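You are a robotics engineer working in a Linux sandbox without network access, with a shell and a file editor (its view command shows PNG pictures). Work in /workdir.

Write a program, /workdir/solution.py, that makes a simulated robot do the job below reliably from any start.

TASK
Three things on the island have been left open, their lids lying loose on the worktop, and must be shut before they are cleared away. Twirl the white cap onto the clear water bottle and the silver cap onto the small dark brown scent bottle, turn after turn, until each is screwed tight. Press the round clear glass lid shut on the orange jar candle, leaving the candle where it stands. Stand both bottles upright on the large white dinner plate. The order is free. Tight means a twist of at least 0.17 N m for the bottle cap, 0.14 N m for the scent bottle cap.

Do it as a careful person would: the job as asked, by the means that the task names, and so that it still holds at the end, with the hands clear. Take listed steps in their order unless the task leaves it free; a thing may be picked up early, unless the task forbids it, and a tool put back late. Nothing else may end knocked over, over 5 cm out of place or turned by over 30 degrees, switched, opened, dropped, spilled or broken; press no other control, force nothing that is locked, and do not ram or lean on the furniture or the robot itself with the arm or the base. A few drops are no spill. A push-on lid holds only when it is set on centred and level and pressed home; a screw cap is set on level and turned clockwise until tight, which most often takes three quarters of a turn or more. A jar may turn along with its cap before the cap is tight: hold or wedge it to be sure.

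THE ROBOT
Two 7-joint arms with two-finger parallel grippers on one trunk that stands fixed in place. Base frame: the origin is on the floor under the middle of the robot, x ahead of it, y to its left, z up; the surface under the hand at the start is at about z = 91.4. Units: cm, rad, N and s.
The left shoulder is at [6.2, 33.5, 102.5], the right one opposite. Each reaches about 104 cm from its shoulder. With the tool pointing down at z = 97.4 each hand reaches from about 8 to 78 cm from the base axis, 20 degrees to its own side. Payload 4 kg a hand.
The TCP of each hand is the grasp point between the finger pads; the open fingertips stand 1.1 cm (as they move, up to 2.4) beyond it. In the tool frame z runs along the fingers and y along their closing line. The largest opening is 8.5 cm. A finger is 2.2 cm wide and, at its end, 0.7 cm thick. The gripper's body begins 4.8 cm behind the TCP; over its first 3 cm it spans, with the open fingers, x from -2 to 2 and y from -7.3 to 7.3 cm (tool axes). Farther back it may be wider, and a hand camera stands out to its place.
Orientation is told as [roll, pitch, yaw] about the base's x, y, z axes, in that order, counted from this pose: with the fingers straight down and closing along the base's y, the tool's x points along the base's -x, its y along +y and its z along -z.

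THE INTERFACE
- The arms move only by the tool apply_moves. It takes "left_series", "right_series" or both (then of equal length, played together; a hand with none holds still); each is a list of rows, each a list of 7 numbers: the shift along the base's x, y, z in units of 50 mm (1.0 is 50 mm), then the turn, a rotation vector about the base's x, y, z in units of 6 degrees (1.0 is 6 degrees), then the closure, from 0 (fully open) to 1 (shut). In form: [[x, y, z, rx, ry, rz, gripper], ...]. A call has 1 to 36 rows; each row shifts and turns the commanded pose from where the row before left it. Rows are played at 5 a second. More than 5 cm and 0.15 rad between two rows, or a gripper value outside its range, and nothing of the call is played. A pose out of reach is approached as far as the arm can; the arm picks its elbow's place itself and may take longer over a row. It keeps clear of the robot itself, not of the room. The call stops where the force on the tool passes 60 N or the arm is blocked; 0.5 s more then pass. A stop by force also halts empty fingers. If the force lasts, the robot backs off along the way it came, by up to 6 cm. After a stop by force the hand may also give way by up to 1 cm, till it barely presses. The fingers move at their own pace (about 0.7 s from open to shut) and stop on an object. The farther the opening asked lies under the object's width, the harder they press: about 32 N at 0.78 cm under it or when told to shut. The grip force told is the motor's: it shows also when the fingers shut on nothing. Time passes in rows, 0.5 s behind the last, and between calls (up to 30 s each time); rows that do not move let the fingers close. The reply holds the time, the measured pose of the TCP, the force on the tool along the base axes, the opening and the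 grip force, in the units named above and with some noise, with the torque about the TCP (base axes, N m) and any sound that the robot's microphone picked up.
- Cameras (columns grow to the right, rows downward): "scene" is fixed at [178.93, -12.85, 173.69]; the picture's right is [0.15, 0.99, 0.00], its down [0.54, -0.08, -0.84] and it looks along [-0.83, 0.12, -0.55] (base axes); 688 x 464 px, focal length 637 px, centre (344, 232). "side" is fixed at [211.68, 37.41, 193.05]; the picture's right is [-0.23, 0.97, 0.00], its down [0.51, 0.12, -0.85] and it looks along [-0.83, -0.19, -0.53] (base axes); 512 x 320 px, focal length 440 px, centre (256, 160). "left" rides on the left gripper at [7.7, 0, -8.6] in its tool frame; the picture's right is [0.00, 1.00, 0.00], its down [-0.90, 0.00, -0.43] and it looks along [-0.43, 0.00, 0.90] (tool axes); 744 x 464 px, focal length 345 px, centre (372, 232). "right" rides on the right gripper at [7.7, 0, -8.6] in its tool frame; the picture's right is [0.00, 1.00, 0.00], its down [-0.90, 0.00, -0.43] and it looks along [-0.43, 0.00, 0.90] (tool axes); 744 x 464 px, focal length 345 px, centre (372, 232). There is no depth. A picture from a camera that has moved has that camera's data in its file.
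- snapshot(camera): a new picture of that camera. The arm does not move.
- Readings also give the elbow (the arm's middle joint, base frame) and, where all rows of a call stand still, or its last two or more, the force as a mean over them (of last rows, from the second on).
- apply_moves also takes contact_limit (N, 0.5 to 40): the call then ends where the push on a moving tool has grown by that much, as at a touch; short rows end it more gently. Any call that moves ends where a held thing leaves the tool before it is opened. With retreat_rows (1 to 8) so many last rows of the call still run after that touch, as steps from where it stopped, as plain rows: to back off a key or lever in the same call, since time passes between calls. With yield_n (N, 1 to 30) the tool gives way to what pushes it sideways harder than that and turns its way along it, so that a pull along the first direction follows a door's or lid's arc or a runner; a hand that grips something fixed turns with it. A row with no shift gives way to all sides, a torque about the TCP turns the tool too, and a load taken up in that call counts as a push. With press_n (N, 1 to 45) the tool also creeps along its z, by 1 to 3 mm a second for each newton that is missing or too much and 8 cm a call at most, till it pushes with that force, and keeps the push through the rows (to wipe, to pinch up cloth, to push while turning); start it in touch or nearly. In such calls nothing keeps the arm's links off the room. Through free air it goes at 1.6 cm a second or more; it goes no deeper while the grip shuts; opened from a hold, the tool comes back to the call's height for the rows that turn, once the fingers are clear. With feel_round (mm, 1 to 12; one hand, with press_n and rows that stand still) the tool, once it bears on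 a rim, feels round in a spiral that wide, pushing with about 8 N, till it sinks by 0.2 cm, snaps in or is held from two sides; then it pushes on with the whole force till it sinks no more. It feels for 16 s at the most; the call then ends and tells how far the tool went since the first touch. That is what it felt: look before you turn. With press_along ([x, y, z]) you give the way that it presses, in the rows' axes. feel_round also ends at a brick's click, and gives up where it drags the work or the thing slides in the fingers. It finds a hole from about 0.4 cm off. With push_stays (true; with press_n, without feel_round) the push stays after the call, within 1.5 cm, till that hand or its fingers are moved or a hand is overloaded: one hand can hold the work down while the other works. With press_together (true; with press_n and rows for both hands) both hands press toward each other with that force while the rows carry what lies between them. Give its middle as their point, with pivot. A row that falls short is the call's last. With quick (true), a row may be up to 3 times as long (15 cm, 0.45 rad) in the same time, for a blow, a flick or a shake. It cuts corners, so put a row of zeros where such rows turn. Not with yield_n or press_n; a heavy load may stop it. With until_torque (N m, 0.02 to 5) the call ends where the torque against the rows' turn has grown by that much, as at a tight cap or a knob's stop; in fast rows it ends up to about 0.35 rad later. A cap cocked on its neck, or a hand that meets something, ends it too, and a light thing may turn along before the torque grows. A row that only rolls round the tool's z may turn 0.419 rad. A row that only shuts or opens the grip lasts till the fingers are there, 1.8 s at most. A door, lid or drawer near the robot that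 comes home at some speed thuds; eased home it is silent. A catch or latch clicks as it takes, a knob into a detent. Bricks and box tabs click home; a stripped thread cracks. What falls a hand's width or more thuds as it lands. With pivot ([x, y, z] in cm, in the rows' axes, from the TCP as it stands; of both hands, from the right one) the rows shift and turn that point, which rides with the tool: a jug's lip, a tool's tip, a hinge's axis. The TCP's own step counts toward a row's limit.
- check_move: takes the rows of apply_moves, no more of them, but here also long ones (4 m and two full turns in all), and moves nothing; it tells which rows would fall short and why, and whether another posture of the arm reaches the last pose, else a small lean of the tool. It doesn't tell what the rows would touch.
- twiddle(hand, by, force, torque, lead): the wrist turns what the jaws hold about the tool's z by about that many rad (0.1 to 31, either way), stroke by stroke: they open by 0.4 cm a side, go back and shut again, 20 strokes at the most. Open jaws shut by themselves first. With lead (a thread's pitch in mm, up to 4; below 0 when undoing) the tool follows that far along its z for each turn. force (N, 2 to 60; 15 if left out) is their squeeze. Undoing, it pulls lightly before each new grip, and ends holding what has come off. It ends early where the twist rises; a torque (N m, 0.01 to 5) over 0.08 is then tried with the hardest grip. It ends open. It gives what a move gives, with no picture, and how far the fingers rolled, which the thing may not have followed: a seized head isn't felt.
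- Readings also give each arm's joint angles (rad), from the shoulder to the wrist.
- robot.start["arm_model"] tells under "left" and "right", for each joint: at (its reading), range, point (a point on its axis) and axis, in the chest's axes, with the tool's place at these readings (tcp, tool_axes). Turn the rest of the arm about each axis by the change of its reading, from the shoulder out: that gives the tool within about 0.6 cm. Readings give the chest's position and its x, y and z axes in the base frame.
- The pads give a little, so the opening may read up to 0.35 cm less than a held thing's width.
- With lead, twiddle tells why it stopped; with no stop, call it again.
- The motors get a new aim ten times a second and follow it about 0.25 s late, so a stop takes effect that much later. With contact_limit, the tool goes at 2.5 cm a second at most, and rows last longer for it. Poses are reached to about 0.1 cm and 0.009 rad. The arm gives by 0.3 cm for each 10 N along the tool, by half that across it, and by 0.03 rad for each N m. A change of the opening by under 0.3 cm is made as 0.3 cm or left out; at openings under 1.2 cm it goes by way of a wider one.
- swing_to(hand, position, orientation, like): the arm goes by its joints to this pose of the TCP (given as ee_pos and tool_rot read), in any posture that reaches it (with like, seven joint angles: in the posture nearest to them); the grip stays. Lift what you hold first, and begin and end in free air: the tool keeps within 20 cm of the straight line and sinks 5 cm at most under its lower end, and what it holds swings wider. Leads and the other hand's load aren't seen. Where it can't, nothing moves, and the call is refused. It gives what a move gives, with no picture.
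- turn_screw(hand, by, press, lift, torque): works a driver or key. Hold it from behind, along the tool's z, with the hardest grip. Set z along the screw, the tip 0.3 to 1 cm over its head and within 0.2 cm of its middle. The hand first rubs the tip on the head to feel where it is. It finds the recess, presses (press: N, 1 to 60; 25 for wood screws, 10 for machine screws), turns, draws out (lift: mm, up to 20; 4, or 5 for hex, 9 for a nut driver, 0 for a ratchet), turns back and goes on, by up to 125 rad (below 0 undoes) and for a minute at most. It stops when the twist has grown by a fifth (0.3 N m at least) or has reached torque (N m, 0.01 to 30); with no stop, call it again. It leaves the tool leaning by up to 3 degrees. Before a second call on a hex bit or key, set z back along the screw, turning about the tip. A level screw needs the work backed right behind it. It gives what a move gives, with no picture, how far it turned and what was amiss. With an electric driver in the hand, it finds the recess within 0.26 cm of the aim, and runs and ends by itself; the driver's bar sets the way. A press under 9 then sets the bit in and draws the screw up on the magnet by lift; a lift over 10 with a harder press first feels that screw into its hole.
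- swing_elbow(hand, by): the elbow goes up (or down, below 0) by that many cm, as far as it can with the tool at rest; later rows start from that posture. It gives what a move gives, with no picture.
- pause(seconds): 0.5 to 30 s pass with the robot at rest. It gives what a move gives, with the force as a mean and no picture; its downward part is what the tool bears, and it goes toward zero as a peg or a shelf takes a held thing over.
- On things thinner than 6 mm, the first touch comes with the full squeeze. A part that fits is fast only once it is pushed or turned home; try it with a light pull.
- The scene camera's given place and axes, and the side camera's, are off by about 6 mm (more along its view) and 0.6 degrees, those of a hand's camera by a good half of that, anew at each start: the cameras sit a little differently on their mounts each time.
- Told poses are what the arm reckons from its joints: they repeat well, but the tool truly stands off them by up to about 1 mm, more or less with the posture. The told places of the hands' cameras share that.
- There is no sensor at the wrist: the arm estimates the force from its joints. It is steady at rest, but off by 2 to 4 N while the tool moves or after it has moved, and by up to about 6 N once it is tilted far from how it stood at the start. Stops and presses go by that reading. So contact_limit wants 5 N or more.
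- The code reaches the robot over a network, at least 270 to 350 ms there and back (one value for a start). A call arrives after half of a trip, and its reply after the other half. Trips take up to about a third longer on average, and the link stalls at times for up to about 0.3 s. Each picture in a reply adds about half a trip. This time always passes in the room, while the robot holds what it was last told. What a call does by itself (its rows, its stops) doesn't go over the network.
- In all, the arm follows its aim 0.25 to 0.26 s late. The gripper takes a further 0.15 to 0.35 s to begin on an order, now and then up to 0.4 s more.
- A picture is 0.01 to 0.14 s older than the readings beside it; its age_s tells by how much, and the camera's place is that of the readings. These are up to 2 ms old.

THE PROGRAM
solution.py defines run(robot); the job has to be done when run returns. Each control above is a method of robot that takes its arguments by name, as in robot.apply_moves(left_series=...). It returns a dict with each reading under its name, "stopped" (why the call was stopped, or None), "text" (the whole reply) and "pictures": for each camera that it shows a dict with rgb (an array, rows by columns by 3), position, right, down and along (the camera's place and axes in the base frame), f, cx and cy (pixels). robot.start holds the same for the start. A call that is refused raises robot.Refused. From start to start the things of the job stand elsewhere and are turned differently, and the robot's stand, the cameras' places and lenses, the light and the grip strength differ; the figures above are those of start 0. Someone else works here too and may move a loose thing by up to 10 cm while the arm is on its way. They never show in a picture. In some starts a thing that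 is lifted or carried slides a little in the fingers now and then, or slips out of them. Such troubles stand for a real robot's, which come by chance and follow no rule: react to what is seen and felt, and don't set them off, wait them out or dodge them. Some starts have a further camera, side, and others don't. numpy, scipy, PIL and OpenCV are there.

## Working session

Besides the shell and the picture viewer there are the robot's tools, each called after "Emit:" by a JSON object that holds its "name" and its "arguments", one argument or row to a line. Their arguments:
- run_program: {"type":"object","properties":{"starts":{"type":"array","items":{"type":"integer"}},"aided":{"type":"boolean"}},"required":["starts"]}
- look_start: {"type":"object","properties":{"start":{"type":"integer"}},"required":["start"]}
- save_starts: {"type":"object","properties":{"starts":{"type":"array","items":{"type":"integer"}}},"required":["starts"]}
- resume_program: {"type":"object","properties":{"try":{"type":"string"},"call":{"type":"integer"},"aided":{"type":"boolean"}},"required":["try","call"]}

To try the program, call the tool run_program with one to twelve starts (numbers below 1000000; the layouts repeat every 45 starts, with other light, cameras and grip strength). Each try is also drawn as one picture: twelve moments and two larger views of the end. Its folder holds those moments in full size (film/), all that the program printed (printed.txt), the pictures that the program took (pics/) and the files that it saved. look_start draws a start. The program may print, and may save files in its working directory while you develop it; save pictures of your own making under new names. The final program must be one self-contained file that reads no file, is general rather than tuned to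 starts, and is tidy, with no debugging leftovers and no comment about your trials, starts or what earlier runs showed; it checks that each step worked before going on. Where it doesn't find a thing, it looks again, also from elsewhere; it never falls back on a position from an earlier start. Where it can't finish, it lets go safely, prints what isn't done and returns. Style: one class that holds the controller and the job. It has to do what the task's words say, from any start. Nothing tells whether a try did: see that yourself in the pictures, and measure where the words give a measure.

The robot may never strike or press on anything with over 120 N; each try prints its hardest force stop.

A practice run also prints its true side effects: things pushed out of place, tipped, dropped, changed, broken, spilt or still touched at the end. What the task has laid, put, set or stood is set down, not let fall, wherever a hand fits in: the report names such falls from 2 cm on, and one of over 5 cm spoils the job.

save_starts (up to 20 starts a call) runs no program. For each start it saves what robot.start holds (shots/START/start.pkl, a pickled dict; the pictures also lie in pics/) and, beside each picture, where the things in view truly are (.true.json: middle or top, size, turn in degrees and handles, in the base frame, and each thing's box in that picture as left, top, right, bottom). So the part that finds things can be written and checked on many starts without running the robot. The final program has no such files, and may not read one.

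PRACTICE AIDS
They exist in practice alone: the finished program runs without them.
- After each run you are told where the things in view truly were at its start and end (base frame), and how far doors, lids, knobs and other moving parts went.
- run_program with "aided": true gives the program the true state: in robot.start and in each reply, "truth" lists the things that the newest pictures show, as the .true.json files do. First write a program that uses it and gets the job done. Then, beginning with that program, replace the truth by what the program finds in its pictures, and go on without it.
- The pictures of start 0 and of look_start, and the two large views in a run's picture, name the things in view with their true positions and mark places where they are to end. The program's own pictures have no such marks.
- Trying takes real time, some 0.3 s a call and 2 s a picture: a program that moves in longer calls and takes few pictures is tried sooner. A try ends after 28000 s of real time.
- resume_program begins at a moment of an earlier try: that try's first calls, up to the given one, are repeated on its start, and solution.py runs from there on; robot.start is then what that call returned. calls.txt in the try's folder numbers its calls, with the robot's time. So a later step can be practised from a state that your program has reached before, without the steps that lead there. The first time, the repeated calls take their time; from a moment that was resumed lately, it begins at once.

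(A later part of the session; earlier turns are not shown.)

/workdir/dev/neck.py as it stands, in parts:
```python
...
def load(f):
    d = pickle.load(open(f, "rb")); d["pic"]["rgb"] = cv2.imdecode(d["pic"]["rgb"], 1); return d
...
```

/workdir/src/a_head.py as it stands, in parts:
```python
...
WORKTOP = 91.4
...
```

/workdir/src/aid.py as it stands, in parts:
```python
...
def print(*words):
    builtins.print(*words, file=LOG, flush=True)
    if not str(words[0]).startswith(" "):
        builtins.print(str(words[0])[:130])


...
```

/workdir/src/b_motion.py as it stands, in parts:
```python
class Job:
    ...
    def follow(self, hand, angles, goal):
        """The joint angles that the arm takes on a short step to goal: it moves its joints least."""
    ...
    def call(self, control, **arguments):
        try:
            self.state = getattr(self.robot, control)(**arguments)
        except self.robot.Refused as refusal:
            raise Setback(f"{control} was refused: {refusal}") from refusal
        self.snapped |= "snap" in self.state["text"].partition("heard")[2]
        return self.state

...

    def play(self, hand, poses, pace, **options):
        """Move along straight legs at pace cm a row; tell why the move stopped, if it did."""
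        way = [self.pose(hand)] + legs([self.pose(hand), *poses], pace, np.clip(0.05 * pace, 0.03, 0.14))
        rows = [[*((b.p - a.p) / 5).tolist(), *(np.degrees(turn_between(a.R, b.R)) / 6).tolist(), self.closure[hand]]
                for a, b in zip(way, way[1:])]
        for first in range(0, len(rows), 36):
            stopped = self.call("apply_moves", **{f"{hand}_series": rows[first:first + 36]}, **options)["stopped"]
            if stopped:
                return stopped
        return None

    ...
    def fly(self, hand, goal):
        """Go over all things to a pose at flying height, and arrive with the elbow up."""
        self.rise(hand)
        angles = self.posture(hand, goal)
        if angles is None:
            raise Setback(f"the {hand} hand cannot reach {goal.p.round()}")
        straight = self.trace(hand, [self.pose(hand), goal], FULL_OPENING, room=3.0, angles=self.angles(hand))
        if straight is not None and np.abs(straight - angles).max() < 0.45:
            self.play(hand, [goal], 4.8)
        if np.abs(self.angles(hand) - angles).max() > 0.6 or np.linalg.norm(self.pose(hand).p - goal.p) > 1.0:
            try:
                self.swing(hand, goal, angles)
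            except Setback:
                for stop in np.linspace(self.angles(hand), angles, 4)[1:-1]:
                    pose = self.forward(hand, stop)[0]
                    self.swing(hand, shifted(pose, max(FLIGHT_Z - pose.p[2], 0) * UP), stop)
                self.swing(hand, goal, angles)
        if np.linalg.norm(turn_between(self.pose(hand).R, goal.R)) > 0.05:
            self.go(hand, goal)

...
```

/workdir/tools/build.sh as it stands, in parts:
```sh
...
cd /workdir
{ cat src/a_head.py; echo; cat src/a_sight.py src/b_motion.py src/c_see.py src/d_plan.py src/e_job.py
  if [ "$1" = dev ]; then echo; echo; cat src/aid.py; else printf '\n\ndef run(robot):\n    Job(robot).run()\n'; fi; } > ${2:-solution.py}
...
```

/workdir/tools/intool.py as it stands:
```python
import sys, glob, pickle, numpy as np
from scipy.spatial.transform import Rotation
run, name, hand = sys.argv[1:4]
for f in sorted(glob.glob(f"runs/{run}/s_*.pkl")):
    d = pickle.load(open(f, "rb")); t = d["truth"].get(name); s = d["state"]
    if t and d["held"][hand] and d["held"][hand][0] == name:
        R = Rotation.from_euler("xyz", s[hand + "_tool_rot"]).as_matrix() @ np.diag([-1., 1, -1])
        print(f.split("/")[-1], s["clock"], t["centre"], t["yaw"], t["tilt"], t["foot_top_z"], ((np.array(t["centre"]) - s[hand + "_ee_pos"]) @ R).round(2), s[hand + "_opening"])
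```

```bash
cd /workdir; cat > solution.py <<'E'
import numpy as np
def run(robot):
    s = robot.start
    for k in range(2):
        print(s["right_ee_pos"], s["right_tool_rot"], s["right_elbow"], s["right_joint angles"], s["right_opening"], s["clock"])
        try:
            s = robot.swing_elbow(hand="right", by=30.0)
        except robot.Refused as e:
            print("refused", e)
        print([x for x in s["text"].split("\n") if not x.startswith(("left_", "right_", "chest", "clock", "left joints", "right joints"))])
    print(s["right_ee_pos"], s["right_tool_rot"], s["right_elbow"], s["right_joint angles"], s["right_opening"], s["clock"])
E
sed -n 1,4p runs/025_start91/log.txt >/dev/null; grep "try_neck/lower\|twirl\|saw.*bottle\|slide" runs/025_start91/log.txt | sed 's/ q=\[[^]]*\]//; s/{.contact_limit.: 6.0}//' | cut -c1-200 | head -40
```

```text
   saw water bottle [38.6, -21.0, 91.4] s=0.80 err=[0.0, 0.05, 0.0]
   slide white cap -0.36 err [-0.03, 0.02, -0.13]
   saw water bottle [38.7, -21.1, 91.4] s=0.90 err=[-0.05, 0.12, 0.0]
  #33 t=101 try_neck/lower r  p=[38.53, -21.08, 111.49] w=3.12 gf=25 F=[-1.1, 0.9, 2.6] stopped in row 8 (right hand): touch (6s)
  #34 t=144 cap_bottle/twirl r {'by': 12.0, 'torque': 0.32, 'lead': 3.0} p=[38.58, -21.11, 111.1] w=4.64 gf=0 F=[-0.2, 1.0, 0.7] fingers rolled: 7.33; strokes: 5; stopped: the twist at the wrist rose 
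   slide water bottle 0.10 err [-0.13, 0.09, 0.03]
   slide water bottle 0.00 err [-0.01, 0.07, -0.11]
   saw water bottle [70.7, 15.3, 92.0] s=0.84 err=[-0.16, -0.0, 0.0]
   saw scent bottle [28.2, 23.3, 91.4] s=1.02 err=[0.1, 0.05, 0.0] yaw err -2
   slide scent bottle 2.90 err [0.29, -0.47, -0.04]
   saw scent bottle [28.8, 3.3, 91.4] s=1.01 err=[0.15, -0.15, -0.01] yaw err 3
   saw scent bottle [28.6, 3.8, 91.4] s=0.85 err=[-0.05, 0.3, -0.01] yaw err -1
   slide silver cap -0.08 err [0.11, -0.19, -0.05]
   saw scent bottle [28.7, 3.8, 91.4] s=0.83 err=[-0.01, 0.2, -0.02] yaw err 1
  #89 t=262 try_neck/lower l  p=[28.64, 3.82, 106.21] w=2.68 gf=26 F=[0.4, 1.5, 0.4] stopped in row 7 (left hand): touch (5s)
  #91 t=265 try_neck/lower l  p=[28.59, 4.08, 106.19] w=2.68 gf=26 F=[0.4, 0.6, 1.4] stopped in row 6 (left hand): touch (5s)
  #93 t=268 try_neck/lower l  p=[28.8, 3.87, 106.19] w=2.68 gf=25 F=[0.1, 1.6, 0.7] stopped in row 6 (left hand): touch (6s)
  #95 t=272 try_neck/lower l  p=[28.4, 3.87, 106.16] w=2.68 gf=26 F=[1.4, -0.4, 1.4] stopped in row 6 (left hand): touch (5s)
  #97 t=275 try_neck/lower l  p=[28.64, 3.72, 106.16] w=2.68 gf=26 F=[0.6, 0.0, 2.8] stopped in row 6 (left hand): touch (5s)
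  #99 t=278 try_neck/lower l  p=[28.69, 4.06, 106.19] w=2.68 gf=26 F=[0.5, 0.9, 4.1] stopped in row 6 (left hand): touch (5s)
  #101 t=282 try_neck/lower l  p=[28.49, 4.08, 106.19] w=2.68 gf=26 F=[1.8, 0.0, 3.2] stopped in row 7 (left hand): touch (5s)
  #105 t=287 try_neck/lower l  p=[28.74, 3.72, 106.17] w=2.68 gf=26 F=[1.5, 0.6, 2.8] stopped in row 6 (left hand): touch (5s)
  #107 t=290 try_neck/lower l  p=[28.47, 3.7, 106.18] w=2.68 gf=26 F=[1.2, 0.2, 4.0] stopped in row 6 (left hand): touch (5s)
  #109 t=294 try_neck/lower l  p=[28.59, 4.18, 106.21] w=2.68 gf=26 F=[1.1, 1.1, 4.3] stopped in row 6 (left hand): touch (5s)
  #111 t=297 try_neck/lower l  p=[28.84, 3.91, 106.18] w=2.68 gf=26 F=[-1.2, 0.0, 2.8] stopped in row 7 (left hand): touch (6s)
  #113 t=300 try_neck/lower l  p=[28.39, 3.86, 106.19] w=2.68 gf=25 F=[-0.4, 1.0, 2.0] stopped in row 6 (left hand): touch (5s)
  #115 t=304 try_neck/lower l  p=[28.57, 3.61, 106.16] w=2.68 gf=26 F=[0.8, 2.0, 2.0] stopped in row 6 (left hand): touch (5s)
  #117 t=307 try_neck/lower l  p=[28.74, 4.21, 106.19] w=2.68 gf=26 F=[1.0, 1.8, 2.0] stopped in row 6 (left hand): touch (6s)
  #119 t=310 try_neck/lower l  p=[28.94, 3.96, 106.16] w=2.68 gf=26 F=[0.4, -0.4, 1.8] stopped in row 6 (left hand): touch (6s)
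  #121 t=314 try_neck/lower l  p=[28.41, 4.19, 106.19] w=2.68 gf=25 F=[2.8, 2.5, 1.0] stopped in row 5 (left hand): touch (5s)
  #123 t=317 try_neck/lower l  p=[28.88, 3.73, 106.12] w=2.68 gf=26 F=[0.9, 2.4, 1.3] stopped in row 7 (left hand): touch (5s)
  #125 t=320 try_neck/lower l  p=[28.28, 4.04, 106.16] w=2.68 gf=26 F=[1.2, 1.9, 1.2] stopped in row 7 (left hand): touch (6s)
  #127 t=325 try_neck/lower l  p=[28.8, 3.55, 105.16] w=2.68 gf=26 F=[1.0, 0.8, 2.1] stopped in row 12 (left hand): touch (8s)
  #128 t=354 cap_bottle/twirl l {'by': 12.0, 'torque': 0.29000000000000004, 'lead': 3.0} p=[28.74, 3.66, 104.9] w=4.08 gf=0 F=[1.8, 0.1, 1.2] fingers rolled: 4.363; strokes: 4; stopped: the twist at t
   slide scent bottle -0.10 err [0.13, 0.07, 0.0]
   slide scent bottle 0.00 err [0.22, -0.06, 0.05]
   saw scent bottle [63.4, 17.9, 92.0] s=0.83 err=[0.38, 0.01, 0.0] yaw err 1
```

Emit:
{"name": "resume_program", "arguments": {
  "try": "025_start99",
  "call": 165,
  "aided": true
}}

```text
start 99: the program ran to its end; ended at 467 s after 2 calls; force stops 0; side effects: candle lid is still touched; picture: runs/026_start99/film.png
truly, at the start (base frame, cm): room scent bottle middle [49.9, 0.7, 97.6], turned -135.0 degrees; jar candle middle [58.5, -15.4, 97.1], turned -58.0 degrees; dinner plate middle [81.7, 25.5, 92.6], turned 138.0 degrees; water bottle middle [48.7, -30.8, 100.5], turned 69.0 degrees; bottle cap middle [43.6, -20.0, 92.0], turned -90.0 degrees; scent bottle cap middle [43.6, 20.0, 92.2], turned -90.0 degrees
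truly, at the end (base frame, cm): room scent bottle middle [78.1, 25.0, 98.2], turned -94.0 degrees; jar candle middle [58.5, -15.4, 97.1], turned -58.0 degrees; dinner plate middle [81.7, 25.5, 92.6], turned 138.0 degrees; water bottle middle [85.5, 23.7, 101.2], turned 176.0 degrees; candle lid middle [76.8, -18.4, 93.5], turned -91.0 degrees; paper towel middle [98.7, -35.7, 107.1], its own corners [[105.0, -35.9, 93.9], [91.5, -33.8, 93.3], [100.5, -44.1, 116.3], [104.8, -35.8, 121.4]], 20% lying open; paper towel holder middle [103.8, -39.8, 109.0], turned -90.0 degrees; paper towel roll middle [102.9, -39.6, 107.6], turned -90.0 degrees
truly, parts that move: spray head slides from 0 (shut) to 70 (open) mm: -0 at the start, -0 to -0 on the way, -0 at the end; left base unit door turns from 0 (shut) to 108 (open) degrees: 0 at the start, 0 to 0 on the way, 0 at the end
[71.93, -22.72, 95.82] [-1.257, 0.0, 2.279] [30.51, -66.71, 108.1] [-0.916, 1.452, -1.491, 1.841, -0.904, -0.29, 0.766] 1.04 459.0
['right hand out of reach, approached as far as the arm can: row 1']
[71.93, -22.71, 95.82] [-1.253, 0.002, 2.279] [30.8, -60.42, 122.5] [-0.813, 1.087, -1.038, 1.843, 0.946, -0.279, -1.379] 1.04 464.6
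['right hand out of reach, approached as far as the arm can: row 1']
[71.95, -22.75, 95.83] [-1.251, 0.0, 2.277] [33.28, -45.01, 132.21] [-0.396, 0.791, -0.288, 1.859, 1.157, -0.81, -1.958] 1.04 467.2
```

```bash
cd /workdir; python - <<'E'
p='src/b_motion.py'; s=open(p).read()
s=s.replace('''    def play(self, hand, poses, pace, **options):
''','''    def keep_elbow_up(self, hand, way):
        """Raise the elbow before a way on which it would sink toward the worktop."""
        angles = self.angles(hand)
        for pose in way:
            angles, points = self.follow(hand, angles, pose)
            if angles is None:
                break
            if points[3, 2] < WORKTOP + 17:
                self.call("swing_elbow", hand=hand, by=30.0)
                break

    def play(self, hand, poses, pace, **options):
''')
s=s.replace('''        for first in range(0, len(rows), 36):
''','''        for first in range(0, len(rows), 36):
            self.keep_elbow_up(hand, way[first + 1:first + 37])
''')
s=s.replace("if np.abs(self.angles(hand) - angles).max() > 0.6 or","if np.abs(self.angles(hand) - angles).max() > 0.18 or")
open(p,'w').write(s)
E
sed -n '/def fly/,/def swing/p' src/b_motion.py; grep "try_neck/lower\|twirl\|saw.*bottle\|slide" runs/025_start96/log.txt | sed 's/ q=\[[^]]*\]//; s/{.contact_limit.: 6.0}//' | cut -c1-200 | sed -n 10,40p; python tools/intool.py 025_start96 "silver cap" left; python tools/intool.py 025_start96 "silver cap" right; python - <<'E'
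import glob,pickle
for f in sorted(glob.glob('/workdir/runs/025_start96/s_*.pkl'))[-8:]:
    t=pickle.load(open(f,'rb'))['truth']; print(f[-25:],{n:(v['centre'],v['tilt']) for n,v in t.items() if 'silver' in n or 'scent' in n})
E
```

```text
    def fly(self, hand, goal):
        """Go over all things to a pose at flying height, and arrive with the elbow up."""
        self.rise(hand)
        angles = self.posture(hand, goal)
        if angles is None:
            raise Setback(f"the {hand} hand cannot reach {goal.p.round()}")
        straight = self.trace(hand, [self.pose(hand), goal], FULL_OPENING, room=3.0, angles=self.angles(hand))
        if straight is not None and np.abs(straight - angles).max() < 0.45:
            self.play(hand, [goal], 4.8)
        if np.abs(self.angles(hand) - angles).max() > 0.18 or np.linalg.norm(self.pose(hand).p - goal.p) > 1.0:
            try:
                self.swing(hand, goal, angles)
            except Setback:
                for stop in np.linspace(self.angles(hand), angles, 4)[1:-1]:
                    pose = self.forward(hand, stop)[0]
                    self.swing(hand, shifted(pose, max(FLIGHT_Z - pose.p[2], 0) * UP), stop)
                self.swing(hand, goal, angles)
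        if np.linalg.norm(turn_between(self.pose(hand).R, goal.R)) > 0.05:
            self.go(hand, goal)

    def swing(self, hand, goal, angles):
   saw water bottle [100.7, 22.3, 92.0] s=0.80 err=[-0.24, 0.18, 0.0]
   saw scent bottle [54.8, 20.2, 91.4] s=1.14 err=[-0.05, 0.15, 0.0] yaw err -0
   slide scent bottle 0.70 err [0.13, 0.08, 0.05]
   saw scent bottle [56.2, 23.2, 91.2] s=1.08 err=[0.07, 0.11, -0.18] yaw err -0
   saw scent bottle [55.9, 23.3, 91.2] s=0.95 err=[-0.18, 0.16, -0.18] yaw err -0
   slide silver cap 0.36 err [-0.24, 0.1, -0.39]
   saw scent bottle [56.1, 23.2, 91.2] s=1.19 err=[0.19, 0.08, -0.18] yaw err -3
  #91 t=246 try_neck/lower l  p=[56.12, 23.16, 106.39] w=2.67 gf=24 F=[-0.8, 2.7, 1.3] stopped in row 7 (left hand): touch (5s)
  #93 t=250 try_neck/lower l  p=[56.02, 23.36, 106.43] w=2.67 gf=24 F=[-1.0, 2.3, 3.7] stopped in row 8 (left hand): touch (6s)
  #95 t=254 try_neck/lower l  p=[56.16, 23.23, 106.4] w=2.67 gf=24 F=[0.5, 1.4, 3.0] stopped in row 7 (left hand): touch (6s)
  #97 t=257 try_neck/lower l  p=[55.89, 23.13, 106.41] w=2.67 gf=24 F=[1.0, 2.2, 4.9] stopped in row 7 (left hand): touch (6s)
  #99 t=261 try_neck/lower l  p=[55.96, 23.09, 106.4] w=2.67 gf=24 F=[-0.1, 3.8, 2.1] stopped in row 8 (left hand): touch (6s)
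  #101 t=264 try_neck/lower l  p=[56.25, 23.38, 106.39] w=2.67 gf=24 F=[-0.5, 2.3, 2.5] stopped in row 8 (left hand): touch (7s)
  #103 t=268 try_neck/lower l  p=[55.84, 23.36, 106.4] w=2.67 gf=24 F=[0.7, 0.5, 3.6] stopped in row 8 (left hand): touch (6s)
  #105 t=272 try_neck/lower l  p=[56.19, 22.98, 106.41] w=2.67 gf=24 F=[-0.7, 1.4, 2.1] stopped in row 8 (left hand): touch (6s)
  #107 t=275 try_neck/lower l  p=[55.86, 23.11, 106.41] w=2.67 gf=24 F=[-0.5, 3.5, 2.2] stopped in row 8 (left hand): touch (6s)
  #109 t=279 try_neck/lower l  p=[56.08, 23.48, 106.42] w=2.67 gf=24 F=[-0.6, 2.4, 1.6] stopped in row 8 (left hand): touch (6s)
  #111 t=282 try_neck/lower l  p=[56.29, 23.2, 106.4] w=2.67 gf=24 F=[-0.2, 1.7, 2.9] stopped in row 8 (left hand): touch (6s)
  #113 t=286 try_neck/lower l  p=[55.72, 23.16, 105.41] w=2.67 gf=24 F=[0.1, 2.2, -0.8] stopped in row 11 (left hand): touch (8s)
  #114 t=328 cap_bottle/twirl l {'by': 12.0, 'torque': 0.29000000000000004, 'lead': 3.0} p=[55.94, 23.05, 105.1] w=4.09 gf=0 F=[-0.1, 1.8, -0.5] fingers rolled: 7.051; strokes: 5; stopped: the twist a
   saw scent bottle [56.1, 23.2, 91.2] s=0.77 err=[0.12, 0.09, -0.2] yaw err -1
   slide scent bottle -0.10 err [0.2, -0.01, -0.02]
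   slide scent bottle -0.10 err [0.11, 0.03, 0.09]
   saw scent bottle [92.6, 23.4, 92.1] s=1.15 err=[0.05, 0.17, 0.07] yaw err -0
s_088_left_set_cap_on.pkl 241.0 [53.1, 23.8, 107.4] 62.0 0 [106.6, 108.2] [0.24 0.05 1.79] 2.67
6/s_161_right_confirm.pkl {'scent bottle': ([92.6, 23.2, 98.2], 0)}
t96/s_171_right_watch.pkl {'scent bottle': ([92.6, 23.2, 98.2], 0)}
t96/s_172_scene_watch.pkl {'scent bottle': ([92.6, 23.2, 98.2], 0)}
6/s_174_right_confirm.pkl {'scent bottle': ([92.6, 23.2, 98.2], 0)}
t96/s_186_left_survey.pkl {'scent bottle': ([92.6, 23.2, 98.2], 0)}
t96/s_188_left_survey.pkl {'scent bottle': ([92.6, 23.2, 98.2], 0), 'silver cap': ([92.6, 23.2, 103.9], 0)}
96/s_192_right_survey.pkl {'scent bottle': ([92.6, 23.2, 98.2], 0)}
96/s_194_right_survey.pkl {'scent bottle': ([92.6, 23.2, 98.2], 0)}
```

```bash
cd /workdir; grep -h "slide .* cap" runs/0{16,19,20,21,23,24,25}_*/log.txt | python -c "
import sys,re,numpy as np
R=[(l.split()[1],float(l.split()[3]),eval(l.split('err')[1])) for l in sys.stdin if 'None' not in l]
for n in ('white','silver'):
    print(n,sorted((round(e[2],2),s) for m,s,e in R if m==n and abs(e[2])>0.12), len([1 for r in R if r[0]==n]))
"; for d in runs/02[45]_*; do awk '/try_neck\/lower/{match($0,/p=\[[^]]*\]/); split(substr($0,RSTART+3,RLENGTH-4),a,", "); z[n++]=a[3]} /cap_bottle\/twirl/{if(n>1){lo=999;hi=0;for(i=0;i<n-1;i++){if(z[i]<lo)lo=z[i];if(z[i]>hi)hi=z[i]}; printf "n=%d spread %.2f drop %.2f | ", n, hi-lo, z[0]-z[n-1]}; n=0}' $d/log.txt; done
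```

```text
white [(-0.24, 0.2), (-0.23, 0.24), (-0.2, 0.16), (-0.18, 0.2), (-0.16, 0.16), (-0.15, 0.08), (-0.14, -0.32), (-0.13, -0.36), (-0.13, 0.12), (0.14, -0.12)] 72
silver [(-0.39, 0.36), (-0.28, -0.04), (-0.28, 0.28), (-0.22, 0.2), (-0.19, -0.16), (-0.16, 0.16), (-0.15, 0.12), (-0.13, 0.12), (-0.13, 0.12), (0.14, -0.12), (0.19, -0.24), (0.23, 0.08), (0.25, -0.24)] 60
n=4 spread 0.05 drop 0.63 | n=8 spread 0.03 drop -0.01 | n=6 spread 0.01 drop 1.09 | n=12 spread 0.02 drop 0.67 | n=5 spread 0.02 drop 1.02 | n=5 spread 0.04 drop 1.03 | n=6 spread 0.03 drop 0.62 | n=3 spread 0.01 drop 1.02 | n=27 spread 0.09 drop 0.65 | n=8 spread 0.05 drop -0.04 | n=3 spread 0.01 drop 0.65 | n=6 spread 0.05 drop 0.63 | n=2 spread 0.00 drop 1.04 | n=19 spread 0.09 drop 1.05 | n=5 spread 0.02 drop 1.05 | n=3 spread 0.01 drop 0.66 | n=3 spread 0.02 drop 0.60 | n=11 spread 0.09 drop 0.65 | n=3 spread 0.01 drop 0.65 | n=12 spread 0.04 drop 0.98 | n=3 spread 0.03 drop 0.62 | n=4 spread 0.03 drop 1.08 | n=8 spread 0.03 drop 1.02 | n=4 spread 0.01 drop 0.64 | n=4 spread 0.03 drop 1.04 | 
```

```bash
cd /workdir; ls; wc -l src/*; cat tools/build.sh; ls runs | tail -5
```

```text
dev
old
pics
runs
shots
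solution.py
src
start0
tools
view
  139 src/a_head.py
  111 src/a_sight.py
   94 src/aid.py
  284 src/b_motion.py
  220 src/c_see.py
  259 src/d_plan.py
  356 src/e_job.py
 1463 total
#!/bin/bash
# build.sh [dev] -> solution.py
cd /workdir
{ cat src/a_head.py; echo; cat src/a_sight.py src/b_motion.py src/c_see.py src/d_plan.py src/e_job.py
  if [ "$1" = dev ]; then echo; echo; cat src/aid.py; else printf '\n\ndef run(robot):\n    Job(robot).run()\n'; fi; } > ${2:-solution.py}
python -c "import ast,sys; ast.parse(open('${2:-solution.py}').read())" && wc -l ${2:-solution.py}
025_start96
025_start97
025_start98
025_start99
026_start99
```

```bash
cd /workdir; cat src/a_head.py src/a_sight.py
```

```text
"""Shut the two bottles and the jar candle, and stand the bottles on the plate.

One hand holds a bottle from the side, where it stands, while the other twirls its cap on from
above. The glass lid is wider than the jaws, so it is scooped up and pinched by its rim. Things are
found by fitting their known outlines to the pictures. Units: cm, rad, N.
"""
import itertools
from collections import namedtuple
from contextlib import contextmanager, suppress

import cv2
import numpy as np
from scipy.optimize import least_squares
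from scipy.spatial import Delaunay
from scipy.spatial.transform import Rotation

LEFT, RIGHT = "left", "right"
OTHER = {LEFT: RIGHT, RIGHT: LEFT}
UP = np.array([0.0, 0.0, 1.0])
UPRIGHT, TOOL_DOWN = np.eye(3), np.diag([-1.0, 1.0, -1.0])
ALL_YAWS = np.arange(10) * np.pi / 10
WORKTOP = 91.4
FLIGHT_Z = WORKTOP + 33.0
FULL_OPENING = 8.53
EASY_REACH = 96.0
SIDEWAYS, DOWNWARD = np.radians(11), np.pi / 2

WATER, SCENT, CANDLE, PLATE = "water bottle", "scent bottle", "jar candle", "dinner plate"
WHITE_CAP, SILVER_CAP, LID = "white cap", "silver cap", "glass lid"

Pose = namedtuple("Pose", "p R")
# way: legs from flying height to the gripping pose; angles: the arm's joints at their end.
Grip = namedtuple("Grip", "hand way angles heading width")
# offset: from the TCP to the middle of the thing's underside, in the tool's frame.
Load = namedtuple("Load", "name width offset")
Shot = namedtuple("Shot", "camera picture tool opening")
View = namedtuple("View", "place axes focal centre edges")
Match = namedtuple("Match", "score foot yaw")
Size = namedtuple("Size", "radius height")
SIZE = {
    WATER: Size(3.3, 18.3), SCENT: Size(3.7, 12.4), CANDLE: Size(5.05, 11.3), PLATE: Size(13.4, 2.5),
    WHITE_CAP: Size(1.58, 1.2), SILVER_CAP: Size(1.35, 1.6), LID: Size(5.05, 2.15),
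}

# What the things look like: convex solids, each given by rings of (height, radius).
SOLIDS = {
    WATER: [[(0.1, 2.6), (1.2, 3.25), (12.6, 3.25), (13.6, 3.05), (15.0, 2.55), (16.0, 2.0), (16.8, 1.3)],
            [(8.9, 3.25)], [(12.5, 3.25)], [(18.3, 1.3)]],
    SCENT: [[(0.0, 3.25), (0.7, 3.55), (8.8, 3.55), (9.9, 2.95), (10.7, 1.9)], [(10.7, 0.98), (12.6, 0.95)]],
    CANDLE: [[(0.0, 4.6), (0.6, 5.05), (9.0, 4.95), (11.3, 4.5)], [(2.95, 4.65)], [(11.3, 4.47)]],
    PLATE: [[(2.55, 13.45)], [(0.7, 7.65)]],
    WHITE_CAP: [[(0.0, 1.58), (1.2, 1.58)], [(1.24, 1.54)]],
    SILVER_CAP: [[(0.0, 1.35), (1.55, 1.35)], [(1.63, 1.3)]],
    LID: [[(1.3, 5.03), (2.05, 5.04)], [(1.9, 2.94)]],
}
SCENT_ASPECT, SCENT_SQUARENESS = 0.62, 3.3
# The agreement with a picture's edges that the outline of a thing in plain sight has.
CLARITY = {WATER: 0.26, SCENT: 0.4, CANDLE: 0.38, PLATE: 0.38, WHITE_CAP: 0.4, SILVER_CAP: 0.36, LID: 0.33}
# Where a hand looks from, at first and when something is missing: x, y to its own side, z, heading, pitch.
LOOKOUTS = ([(42, 18, 134, -14, 62), (68, 12, 131, -14, 45)],
            [(34, 8, 128, -40, 72), (52, 30, 129, 10, 55), (62, -8, 129, -35, 48), (82, 18, 127, -10, 32)])

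# side, top: the TCP's height and the bottle's width in a grip from there; seat: how far the cap
# sinks over the neck before it is turned; tight: the twist that the cap needs, in N m; slot: how far
# from the plate's middle the bottle is to stand.
Bottle = namedtuple("Bottle", "cap side top seat tight slot")
BOTTLES = {
    WATER: Bottle(WHITE_CAP, (6.7, 5.75), (19.0, 2.8), 0.65, 0.17, 4.4),
    SCENT: Bottle(SILVER_CAP, (5.5, 4.45), (8.7, 4.45), 1.05, 0.14, 3.5),
}
SCENT_LENGTH = 7.1
LIGHT_SQUEEZE = 15.5
THREAD_LEAD_MM, TWIST_MARGIN, LEAST_TWIRL = 3.0, 0.15, 2.5
PLATE_FLOOR, FLOOR_RADIUS = 0.6, 7.65
LIFTS = (2.5, 6.7, 10.5, 17.0, 24.0)
SLIDE_ALLOWANCE = 3.3
SCOOP_OPENING, RIM_THICKNESS = 3.2, 1.05
PLUG_RADIUS, PLUG_HEIGHT = 3.9, 1.1


class Setback(Exception):
    """A step did not work out; the job looks again and takes the step anew."""


def level(heading):
    return np.array([np.cos(heading), np.sin(heading), 0.0])


def frame(heading, pitch, roll=0.0):
    """Tool axes with the fingers along heading, pitch below level; at roll 0 the camera is on top."""
    z = level(heading) * np.cos(pitch) - UP * np.sin(pitch)
    x = level(heading) * np.sin(pitch) + UP * np.cos(pitch)
    return np.column_stack([x, level(heading - np.pi / 2), z]) @ spin(UP * roll)


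def spin(vector):
    return cv2.Rodrigues(np.asarray(vector, float))[0]


def turn_between(a, b):
    return Rotation.from_matrix(b @ a.T).as_rotvec()


def wrap(angle, period=2 * np.pi):
    return (angle + period / 2) % period - period / 2


def fan(most, step):
    """Angles to either side, up to so many degrees, the smallest first."""
    return np.radians(sorted(range(-most, most + 1, step), key=abs))


def heading_of(vector):
    return np.arctan2(vector[1], vector[0])


def apart(a, b):
    return np.hypot(a[0] - b[0], a[1] - b[1])


def shifted(pose, by):
    return Pose(pose.p + by, pose.R)


def legs(poses, step, turn_step):
    """The poses along straight legs through the given ones, without the first."""
    way = []
    for a, b in zip(poses, poses[1:]):
        shift, turn = b.p - a.p, turn_between(a.R, b.R)
        count = int(max(np.linalg.norm(shift) / step, np.linalg.norm(turn) / turn_step)) + 1
        way += [Pose(a.p + shift * t, spin(turn * t) @ a.R) for t in np.arange(1, count + 1) / count]
    return way


def fingertip(opening):
    """How far the fingertips stand beyond the TCP; the fingers swing on 5.75 cm links."""
    return np.sqrt(5.75 ** 2 - (opening / 2 - 0.57) ** 2) - 3.3


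def view_of(picture, mount):
    """A picture's camera, set right by the shift and turn of its mount."""
    axes = np.array([picture["right"], picture["down"], picture["along"]])
    centre = np.array([picture["cx"], picture["cy"]]) - 0.5
    return View(picture["position"] + mount[:3] @ axes, spin(mount[3:]) @ axes, picture["f"], centre, None)


def project(view, points):
    local = (points - view.place) @ view.axes.T
    return view.centre + view.focal * local[..., :2] / np.maximum(local[..., 2:], 0.5)


def on_worktop(view, pixels):
    rays = np.column_stack([(pixels - view.centre) / view.focal, np.ones(len(pixels))]) @ view.axes
    return view.place + rays * (WORKTOP - view.place[2]) / rays[:, 2:]


def sample(image, pixels):
    return cv2.remap(image, pixels.astype(np.float32), None, cv2.INTER_LINEAR)


def edge_maps(rgb):
    """For a picture and its halvings: each edge as a vector at twice its angle, and a 1 for what is in sight."""
    maps, image = [], np.log(cv2.GaussianBlur(rgb.astype(np.float32), None, 0.7) + 12)
    for _ in range(4):
        gx, gy = cv2.Scharr(image, -1, 1, 0), cv2.Scharr(image, -1, 0, 1)
        xx, yy, xy = (gx * gx).sum(axis=2), (gy * gy).sum(axis=2), (gx * gy).sum(axis=2)
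        size = np.sqrt(xx + yy) + 1e-6
        weight = 1 / (size * (size + 3 * np.median(size)))
        maps.append(np.dstack([(xx - yy) * weight, 2 * xy * weight, np.ones_like(weight)]))
        image = cv2.pyrDown(image)
    return maps


def masked(view, solids):
    """The view without what these convex solids hide."""
    maps = [edges.copy() for edges in view.edges]
    for solid, (halvings, edges) in itertools.product(solids, enumerate(maps)):
        corners = cv2.convexHull((project(view, solid) / 2 ** halvings).round().astype(np.int32))
        cv2.fillConvexPoly(edges, corners, (0, 0, 0))
    return view._replace(edges=maps)


def outline(view, solids, count=40):
    """Points along the outlines of convex solids in this view, and the edge vectors to be expected there."""
    points, angles = [], []
    for solid in solids:
        pixels = project(view, solid)
        hull = cv2.convexHull(pixels.astype(np.float32), returnPoints=False).ravel()
        hull = np.r_[hull, hull[0]]
        sides = np.diff(pixels[hull], axis=0)
        length = np.r_[0, np.cumsum(np.hypot(*sides.T) + 1e-6)]
        at = np.interp((np.arange(count) + 0.5) / count * length[-1], length, np.arange(len(hull)))
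        side, share = at.astype(int), at[:, None] % 1
        points.append(solid[hull[side]] * (1 - share) + solid[hull[side + 1]] * share)
        angles.append(2 * np.arctan2(sides[side, 0], -sides[side, 1]))
    angles = np.concatenate(angles)
    return np.vstack(points), np.column_stack([np.cos(angles), np.sin(angles)])


def agreement(views, solids, shifts, grain):
    """For each shift of the solids: how well the outlines that are in sight lie on edges of that grain."""
    fit = seen = 0.0
    for view in views:
        points, expected = outline(view, solids)
        pixels_per_cm = view.focal / np.linalg.norm(points.mean(axis=0) - view.place)
        halvings = int(np.clip(np.log2(grain * pixels_per_cm) + 0.5, 0, 3))
        edges = sample(view.edges[halvings], project(view, points + shifts[:, None]) / 2 ** halvings)
        fit = fit + np.einsum("spk,pk->s", edges[..., :2], expected) / len(points)
        seen = seen + edges[..., 2].mean(axis=1)
    return fit / (seen + 0.3 + 0.1 * len(views))


def lattice(reach, step):
    line = np.arange(-reach, reach + step / 2, step)
    return np.array([(x, y, 0.0) for x in line for y in line])


def speckle_pairs(first, second):
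    """Pixels at which two pictures show the same patches of the speckled worktop."""
    step, size, reach = 0.1, 50, 24
    grid = np.moveaxis(np.mgrid[15:105:step, -45:45:step, WORKTOP:WORKTOP + 1], 0, -1)[:, :, 0]
    views = [view_of(picture, np.zeros(6)) for picture in (first, second)]
    grains, plain = [], True
    for picture, view in zip((first, second), views):
        flat = sample(np.log(picture["rgb"].mean(axis=2, dtype=np.float32) + 10), project(view, grid))
        grain = cv2.GaussianBlur(flat, None, 1.0) - cv2.GaussianBlur(flat, None, 3.0)
        plain = plain & (cv2.blur(np.abs(grain), (11, 11)) < 0.03) & (flat > np.log(35))
        grains.append(np.clip(grain, -0.05, 0.05))
    pairs = []
    for row, column in itertools.product(range(reach, len(grid) - size - reach, size), repeat=2):
        patch = np.s_[row:row + size, column:column + size]
        if plain[patch].mean() > 0.95:
            wider = grains[1][row - reach:row + size + reach, column - reach:column + size + reach]
            likeness = cv2.matchTemplate(wider, grains[0][patch], cv2.TM_CCOEFF_NORMED)
            likeness = cv2.resize(likeness, None, fx=5, fy=5, interpolation=cv2.INTER_CUBIC)
            if likeness.max() > 0.35:
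                peak = (np.array(np.unravel_index(likeness.argmax(), likeness.shape)) - 2) / 5 - reach
                middle = grid[row + size // 2, column + size // 2]
                pairs.append((project(views[0], middle), project(views[1], middle + step * np.r_[peak, 0])))
    return np.reshape(pairs, (-1, 2, 2)).transpose(1, 0, 2)


def fit_mount(misfit, shift, turn):
    """The shift and turn of a camera's mount, of about these sizes, that leave the least misfit."""
    sizes, found = np.repeat([shift, turn], 3), np.zeros(6)
    for loss in ("soft_l1", "cauchy"):
        found = least_squares(lambda trial: np.r_[trial, misfit(trial * sizes)], found, loss=loss).x
    return found * sizes
```

```bash
cd /workdir; cat src/b_motion.py
```

```text
class Job:
    """The controller and the job."""

    def __init__(self, robot):
        self.robot = robot
        self.state = robot.start
        self.arms = {hand: self.read_arm(hand) for hand in OTHER}
        self.closure = {LEFT: 0.0, RIGHT: 0.0}
        self.held = {LEFT: None, RIGHT: None}
        self.place, self.lean, self.yaw, self.area = {}, {}, 0.0, None
        self.mount, self.shut = {}, set()
        self.snapped = self.wary = False

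    # ---------------------------------------------------------------- model of the arms

    def read_arm(self, hand):
        model = self.robot.start["arm_model"][hand]
        chest, axes = np.array(self.state["chest position"]), np.array(self.state["chest axes"])
        points = np.array(model["point"]) @ axes + chest
        tool = Pose(np.array(model["tcp"]) @ axes + chest, (np.array(model["tool_axes"]) @ axes).T)
        return {
            "at": np.array(model["at"]), "range": np.array(model["range"]), "points": points,
            "axes": np.array(model["axis"]) @ axes, "tool": tool,
            "shoulder": np.array([*points[0, :2], points[1, 2]]),
            "lengths": np.linalg.norm(np.diff([*points[1::2], tool.p], axis=0), axis=1),
        }

    def forward(self, hand, angles):
        """The tool's pose, and each joint's place and axis, at these joint angles."""
        arm = self.arms[hand]
        R, offset, points, axes = np.eye(3), np.zeros(3), [], []
        for point, axis, change in zip(arm["points"], arm["axes"], angles - arm["at"]):
            points.append(R @ point + offset)
            axes.append(R @ axis)
            R = R @ spin(axis * change)
            offset = points[-1] - R @ point
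        return Pose(R @ arm["tool"].p + offset, R @ arm["tool"].R), np.array(points), np.array(axes)

    def within_range(self, hand, angles):
        low, high = self.arms[hand]["range"].T
        spare = np.array([0.1, 0.1, 0.1, 0.05, 0.15, 0.06, 0.15]) + 0.07 * self.wary
        return bool(np.all((angles > low + spare) & (angles < high - spare)) and angles[3] > 0.4 + 0.1 * self.wary)

    def posture(self, hand, pose):
        """Joint angles that give this pose with the elbow up, or None."""
        arm = self.arms[hand]
        upper, fore, tool = arm["lengths"]
        wrist = pose.p - tool * pose.R[:, 2] - arm["shoulder"]
        span = np.linalg.norm(wrist)
        if not upper - fore < span < upper + fore:
            return None
        bend = np.arccos((span ** 2 - upper ** 2 - fore ** 2) / (2 * upper * fore))
        lean = np.arccos(wrist[2] / span) - np.arcsin(fore * np.sin(bend) / span)
        forearm = frame(heading_of(wrist), lean + bend - np.pi / 2)
        a, b, c = Rotation.from_matrix(forearm.T @ pose.R @ spin([1e-6, 0, 0])).as_euler("ZYZ")
        if abs(a) + abs(c) > abs(wrap(a + np.pi)) + abs(wrap(c + np.pi)):
            a, b, c = wrap(a + np.pi), -b, wrap(c + np.pi)
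        side = -np.sign(arm["axes"][0][2])
        angles = np.array([-side * heading_of(wrist), lean, 0.0, bend, side * a, -b, side * c])
        return angles if self.within_range(hand, angles) else None

    def follow(self, hand, angles, goal):
        """The joint angles that the arm takes on a short step to goal: it moves its joints least."""
        for _ in range(8):
            pose, points, axes = self.forward(hand, angles)
            error = np.r_[(goal.p - pose.p) / 50, cv2.Rodrigues(goal.R @ pose.R.T)[0].ravel()]
            if np.linalg.norm(error) < 4e-3:
                return (angles, points) if self.within_range(hand, angles) else (None, None)
            jacobian = np.vstack([np.cross(axes, pose.p - points).T / 50, axes.T])
            angles = angles + jacobian.T @ np.linalg.solve(jacobian @ jacobian.T + 1e-4 * np.eye(6), error)
        return None, None

    @staticmethod
    def hand_balls(opening):
        """Balls (x, y, z, radius in the tool's frame) that fill the gripper, its camera and the wrist."""
        half, tip = opening / 2, fingertip(opening)
        side = [(0, half, tip - 1.0, 1.1), (0, half + 0.6, tip - 3.0, 1.2), (0, half + 1.7, tip - 5.2, 1.5),
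                (0, 4.3 + 0.25 * half, -7.3, 1.8), (6.0, 2.5, -16.5, 2.8)]
        middle = [(7.2, 0, -9.6, 2.6), (0, 0, -9.5, 3.8), (-3.2, 0, -11.2, 2.6), (0, 0, -13.5, 4.2),
                  (0, 0, -18, 4.7), (0, 0, -22, 4.7), (0, 0, -26, 5.2), (0, 0, -31.5, 7.4)]
        return np.array(side + [(x, -y, z, r) for x, y, z, r in side] + middle, float)

    @staticmethod
    def arm_balls(points):
        shoulder, elbow, wrist = points[1::2]
        along = np.linspace(0, 1, 6)[:-1, None]
        centres = np.vstack([shoulder + along * (elbow - shoulder), elbow + along * (wrist - elbow)])
        return np.column_stack([centres, np.full(len(centres), 5.2)])

    @staticmethod
    def carried(balls, poses):
        places, turns = map(np.array, zip(*poses))
        centres = (balls[:, :3] @ turns.transpose(0, 2, 1) + places[:, None]).reshape(-1, 3)
        return np.column_stack([centres, np.tile(balls[:, 3], len(poses))])

    def columns(self, without):
        """Upright cylinders (x, y, radius, top) round the things that stand about, and the trunk."""
        columns = [(*self.state["chest position"][:2], 8.0, np.inf)]
        for name, foot in self.place.items():
            if name not in without:
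                top = foot[2] + SIZE[name].height + (name in self.shut) * (1.2 if name == CANDLE else 0.4)
                columns.append((*foot[:2], SIZE[name].radius, top))
        return np.array(columns)

    def gap(self, balls, without):
        """The least distance from any of the balls to a thing."""
        x, y, radius, top = self.columns(without).T[:, :, None]
        beside = np.hypot(balls[:, 0] - x, balls[:, 1] - y) - radius - 0.5 * self.wary
        return (np.hypot(np.maximum(beside, 0), np.maximum(balls[:, 2] - top, 0)) - balls[:, 3]).min()

    def body(self, hand, angles, opening):
        """Balls round the whole arm at these joint angles; the first ten are its upper arm and forearm."""
        pose, points, _ = self.forward(hand, angles)
        return np.vstack([self.arm_balls(points), self.carried(self.hand_balls(opening), [pose])])

    def trace(self, hand, poses, opening, without=(), room=1.0, angles=None, load=(), beside=None):
        """The joint angles at the end of straight legs through the poses; None if the way is not clear.

        The arm begins at angles, or with its elbow up. load: balls round what the hand holds.
        beside: balls round the other arm, where that is not parked.
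        """
        angles = self.posture(hand, poses[0]) if angles is None else angles
        if angles is None:
            return None
        way = legs(poses, 2.0, 0.12)
        swept = self.carried(np.vstack([self.hand_balls(opening), *load]), way)
        if self.gap(swept, without) < room:
            return None
        links = []
        for pose in way[::-2][::-1]:
            angles, points = self.follow(hand, angles, pose)
            if angles is None or points[3, 2] < WORKTOP + 20:
                return None
            links.append(self.arm_balls(points))
        links = np.vstack(links)
        if self.gap(links, without) < room + 1.5:
            return None
        if beside is not None:
            balls = np.vstack([swept, links])
            if (np.linalg.norm(balls[:, None, :3] - beside[:, :3], axis=2) - beside[:, 3] - balls[:, 3:]).min() < 2.5:
                return None
        return angles

    # ---------------------------------------------------------------- moving

    def call(self, control, **arguments):
        try:
            self.state = getattr(self.robot, control)(**arguments)
        except self.robot.Refused as refusal:
            raise Setback(f"{control} was refused: {refusal}") from refusal
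        self.snapped |= "snap" in self.state["text"].partition("heard")[2]
        return self.state

    def pose(self, hand):
        turn = Rotation.from_euler("xyz", self.state[f"{hand}_tool_rot"]).as_matrix()
        return Pose(np.array(self.state[f"{hand}_ee_pos"]), turn @ TOOL_DOWN)

    def angles(self, hand):
        return np.array(self.state[f"{hand}_joint angles"])

    def opening(self, hand):
        return float(np.clip(self.state[f"{hand}_opening"], 0.0, FULL_OPENING))

    def bearing(self, hand, point):
        return heading_of(point - self.arms[hand]["shoulder"])

    def reach(self, hand, point):
        return apart(point, self.arms[hand]["shoulder"])

    def nearest_first(self, name):
        return sorted(OTHER, key=lambda hand: self.reach(hand, self.place[name]))

    def keep_elbow_up(self, hand, way):
        """Raise the elbow before a way on which it would sink toward the worktop."""
        angles = self.angles(hand)
        for pose in way:
            angles, points = self.follow(hand, angles, pose)
            if angles is None:
                break
            if points[3, 2] < WORKTOP + 17:
                self.call("swing_elbow", hand=hand, by=30.0)
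                break

    def play(self, hand, poses, pace, **options):
        """Move along straight legs at pace cm a row; tell why the move stopped, if it did."""
        way = [self.pose(hand)] + legs([self.pose(hand), *poses], pace, np.clip(0.05 * pace, 0.03, 0.14))
        rows = [[*((b.p - a.p) / 5).tolist(), *(np.degrees(turn_between(a.R, b.R)) / 6).tolist(), self.closure[hand]]
                for a, b in zip(way, way[1:])]
        for first in range(0, len(rows), 36):
            self.keep_elbow_up(hand, way[first + 1:first + 37])
            stopped = self.call("apply_moves", **{f"{hand}_series": rows[first:first + 36]}, **options)["stopped"]
            if stopped:
                return stopped
        return None

    def go(self, hand, *poses, pace=4.0):
        stopped = self.play(hand, poses, pace)
        if not stopped and 0.8 < np.linalg.norm(self.pose(hand).p - poses[-1].p) < 4.0:
            stopped = self.play(hand, poses[-1:], 1.0)
        if stopped or np.linalg.norm(self.pose(hand).p - poses[-1].p) > 1.2:
            raise Setback(f"the {hand} hand did not arrive: {stopped or 'it fell short'}")

    def settle(self, hand, pose, within):
        """Take up what the joints have left over of a move to this pose."""
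        for _ in range(3):
            if np.linalg.norm(self.pose(hand).p - pose.p) > within:
                self.go(hand, pose, pace=1.0)

    def lower(self, hand, by, pace=0.2):
        """Go down by so much at most; tell whether something was touched."""
        stopped = self.play(hand, [shifted(self.pose(hand), -by * UP)], pace, contact_limit=6.0)
        if stopped and ("force" not in stopped or "other arm" in stopped):
            raise Setback(f"the {hand} hand was stopped on its way down: {stopped}")
        return bool(stopped)

    def stand_still(self, hand, rows, **options):
        return self.call("apply_moves", **{f"{hand}_series": [[0.0] * 6 + [self.closure[hand]]] * rows}, **options)

    def set_jaws(self, hand, opening):
        closure = float(np.clip(1 - opening / FULL_OPENING, 0.0, 1.0))
        if abs(closure - self.closure[hand]) > 0.01 or abs(opening - self.opening(hand)) > 0.3:
            self.closure[hand] = closure
            self.stand_still(hand, 1)

    def aloft(self, hand, pose):
        """The pose at flying height over this one; it leans or draws in where the reach asks for that."""
        bearing = self.bearing(hand, pose.p)
        leans = np.radians(range(0, 50, 10)) if pose.R[2, 2] < -0.7 else [0.0]
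        for inward, lean in itertools.product(range(0, 40, 4), leans):
            above = Pose(np.array([*pose.p[:2], max(pose.p[2], FLIGHT_Z)]) - inward * level(bearing),
                         spin(level(bearing - np.pi / 2) * lean) @ pose.R)
            angles = self.posture(hand, above)
            if angles is not None and angles[3] > 0.55:
                return above
        return shifted(pose, max(FLIGHT_Z - pose.p[2], 0) * UP)

    def unwind(self, hand):
        """Roll the hand back the way it came, until the wrist's last joint is at mid-range."""
        now, angles = self.pose(hand), self.angles(hand)
        back = -angles[6] * self.forward(hand, angles)[2][6]
        self.go(hand, *(Pose(now.p, spin(back * share) @ now.R) for share in (0.5, 1.0)), pace=2.5)

    def rise(self, hand):
        now = self.pose(hand)
        if now.p[2] < FLIGHT_Z - 4:
            self.play(hand, [self.aloft(hand, now)], 4.5)
        if self.pose(hand).p[2] < FLIGHT_Z - 8:
            raise Setback(f"the {hand} hand does not come up")

    def fly(self, hand, goal):
        """Go over all things to a pose at flying height, and arrive with the elbow up."""
        self.rise(hand)
        angles = self.posture(hand, goal)
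        if angles is None:
            raise Setback(f"the {hand} hand cannot reach {goal.p.round()}")
        straight = self.trace(hand, [self.pose(hand), goal], FULL_OPENING, room=3.0, angles=self.angles(hand))
        if straight is not None and np.abs(straight - angles).max() < 0.45:
            self.play(hand, [goal], 4.8)
        if np.abs(self.angles(hand) - angles).max() > 0.18 or np.linalg.norm(self.pose(hand).p - goal.p) > 1.0:
            try:
                self.swing(hand, goal, angles)
            except Setback:
                for stop in np.linspace(self.angles(hand), angles, 4)[1:-1]:
                    pose = self.forward(hand, stop)[0]
                    self.swing(hand, shifted(pose, max(FLIGHT_Z - pose.p[2], 0) * UP), stop)
                self.swing(hand, goal, angles)
        if np.linalg.norm(turn_between(self.pose(hand).R, goal.R)) > 0.05:
            self.go(hand, goal)

    def swing(self, hand, goal, angles):
        orientation = Rotation.from_matrix(goal.R @ TOOL_DOWN @ spin([1e-6, 1e-6, 0])).as_euler("xyz")
        reply = self.call("swing_to", hand=hand, position=goal.p.tolist(), orientation=orientation.tolist(),
                          like=angles.tolist())
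        if reply["stopped"]:
            raise Setback(f"the {hand} arm was stopped: {reply['stopped']}")

    def park(self, hand):
        """Take the arm out of the other one's way, beside its own shoulder."""
        shoulder = self.arms[hand]["shoulder"]
        heading = np.sign(shoulder[1]) * np.radians(50)
        spot = np.array([*shoulder[:2], FLIGHT_Z + 4]) + 36 * level(heading)
        if np.linalg.norm(self.pose(hand).p - spot) > 2:
            self.fly(hand, Pose(spot, frame(heading, np.radians(75))))
```

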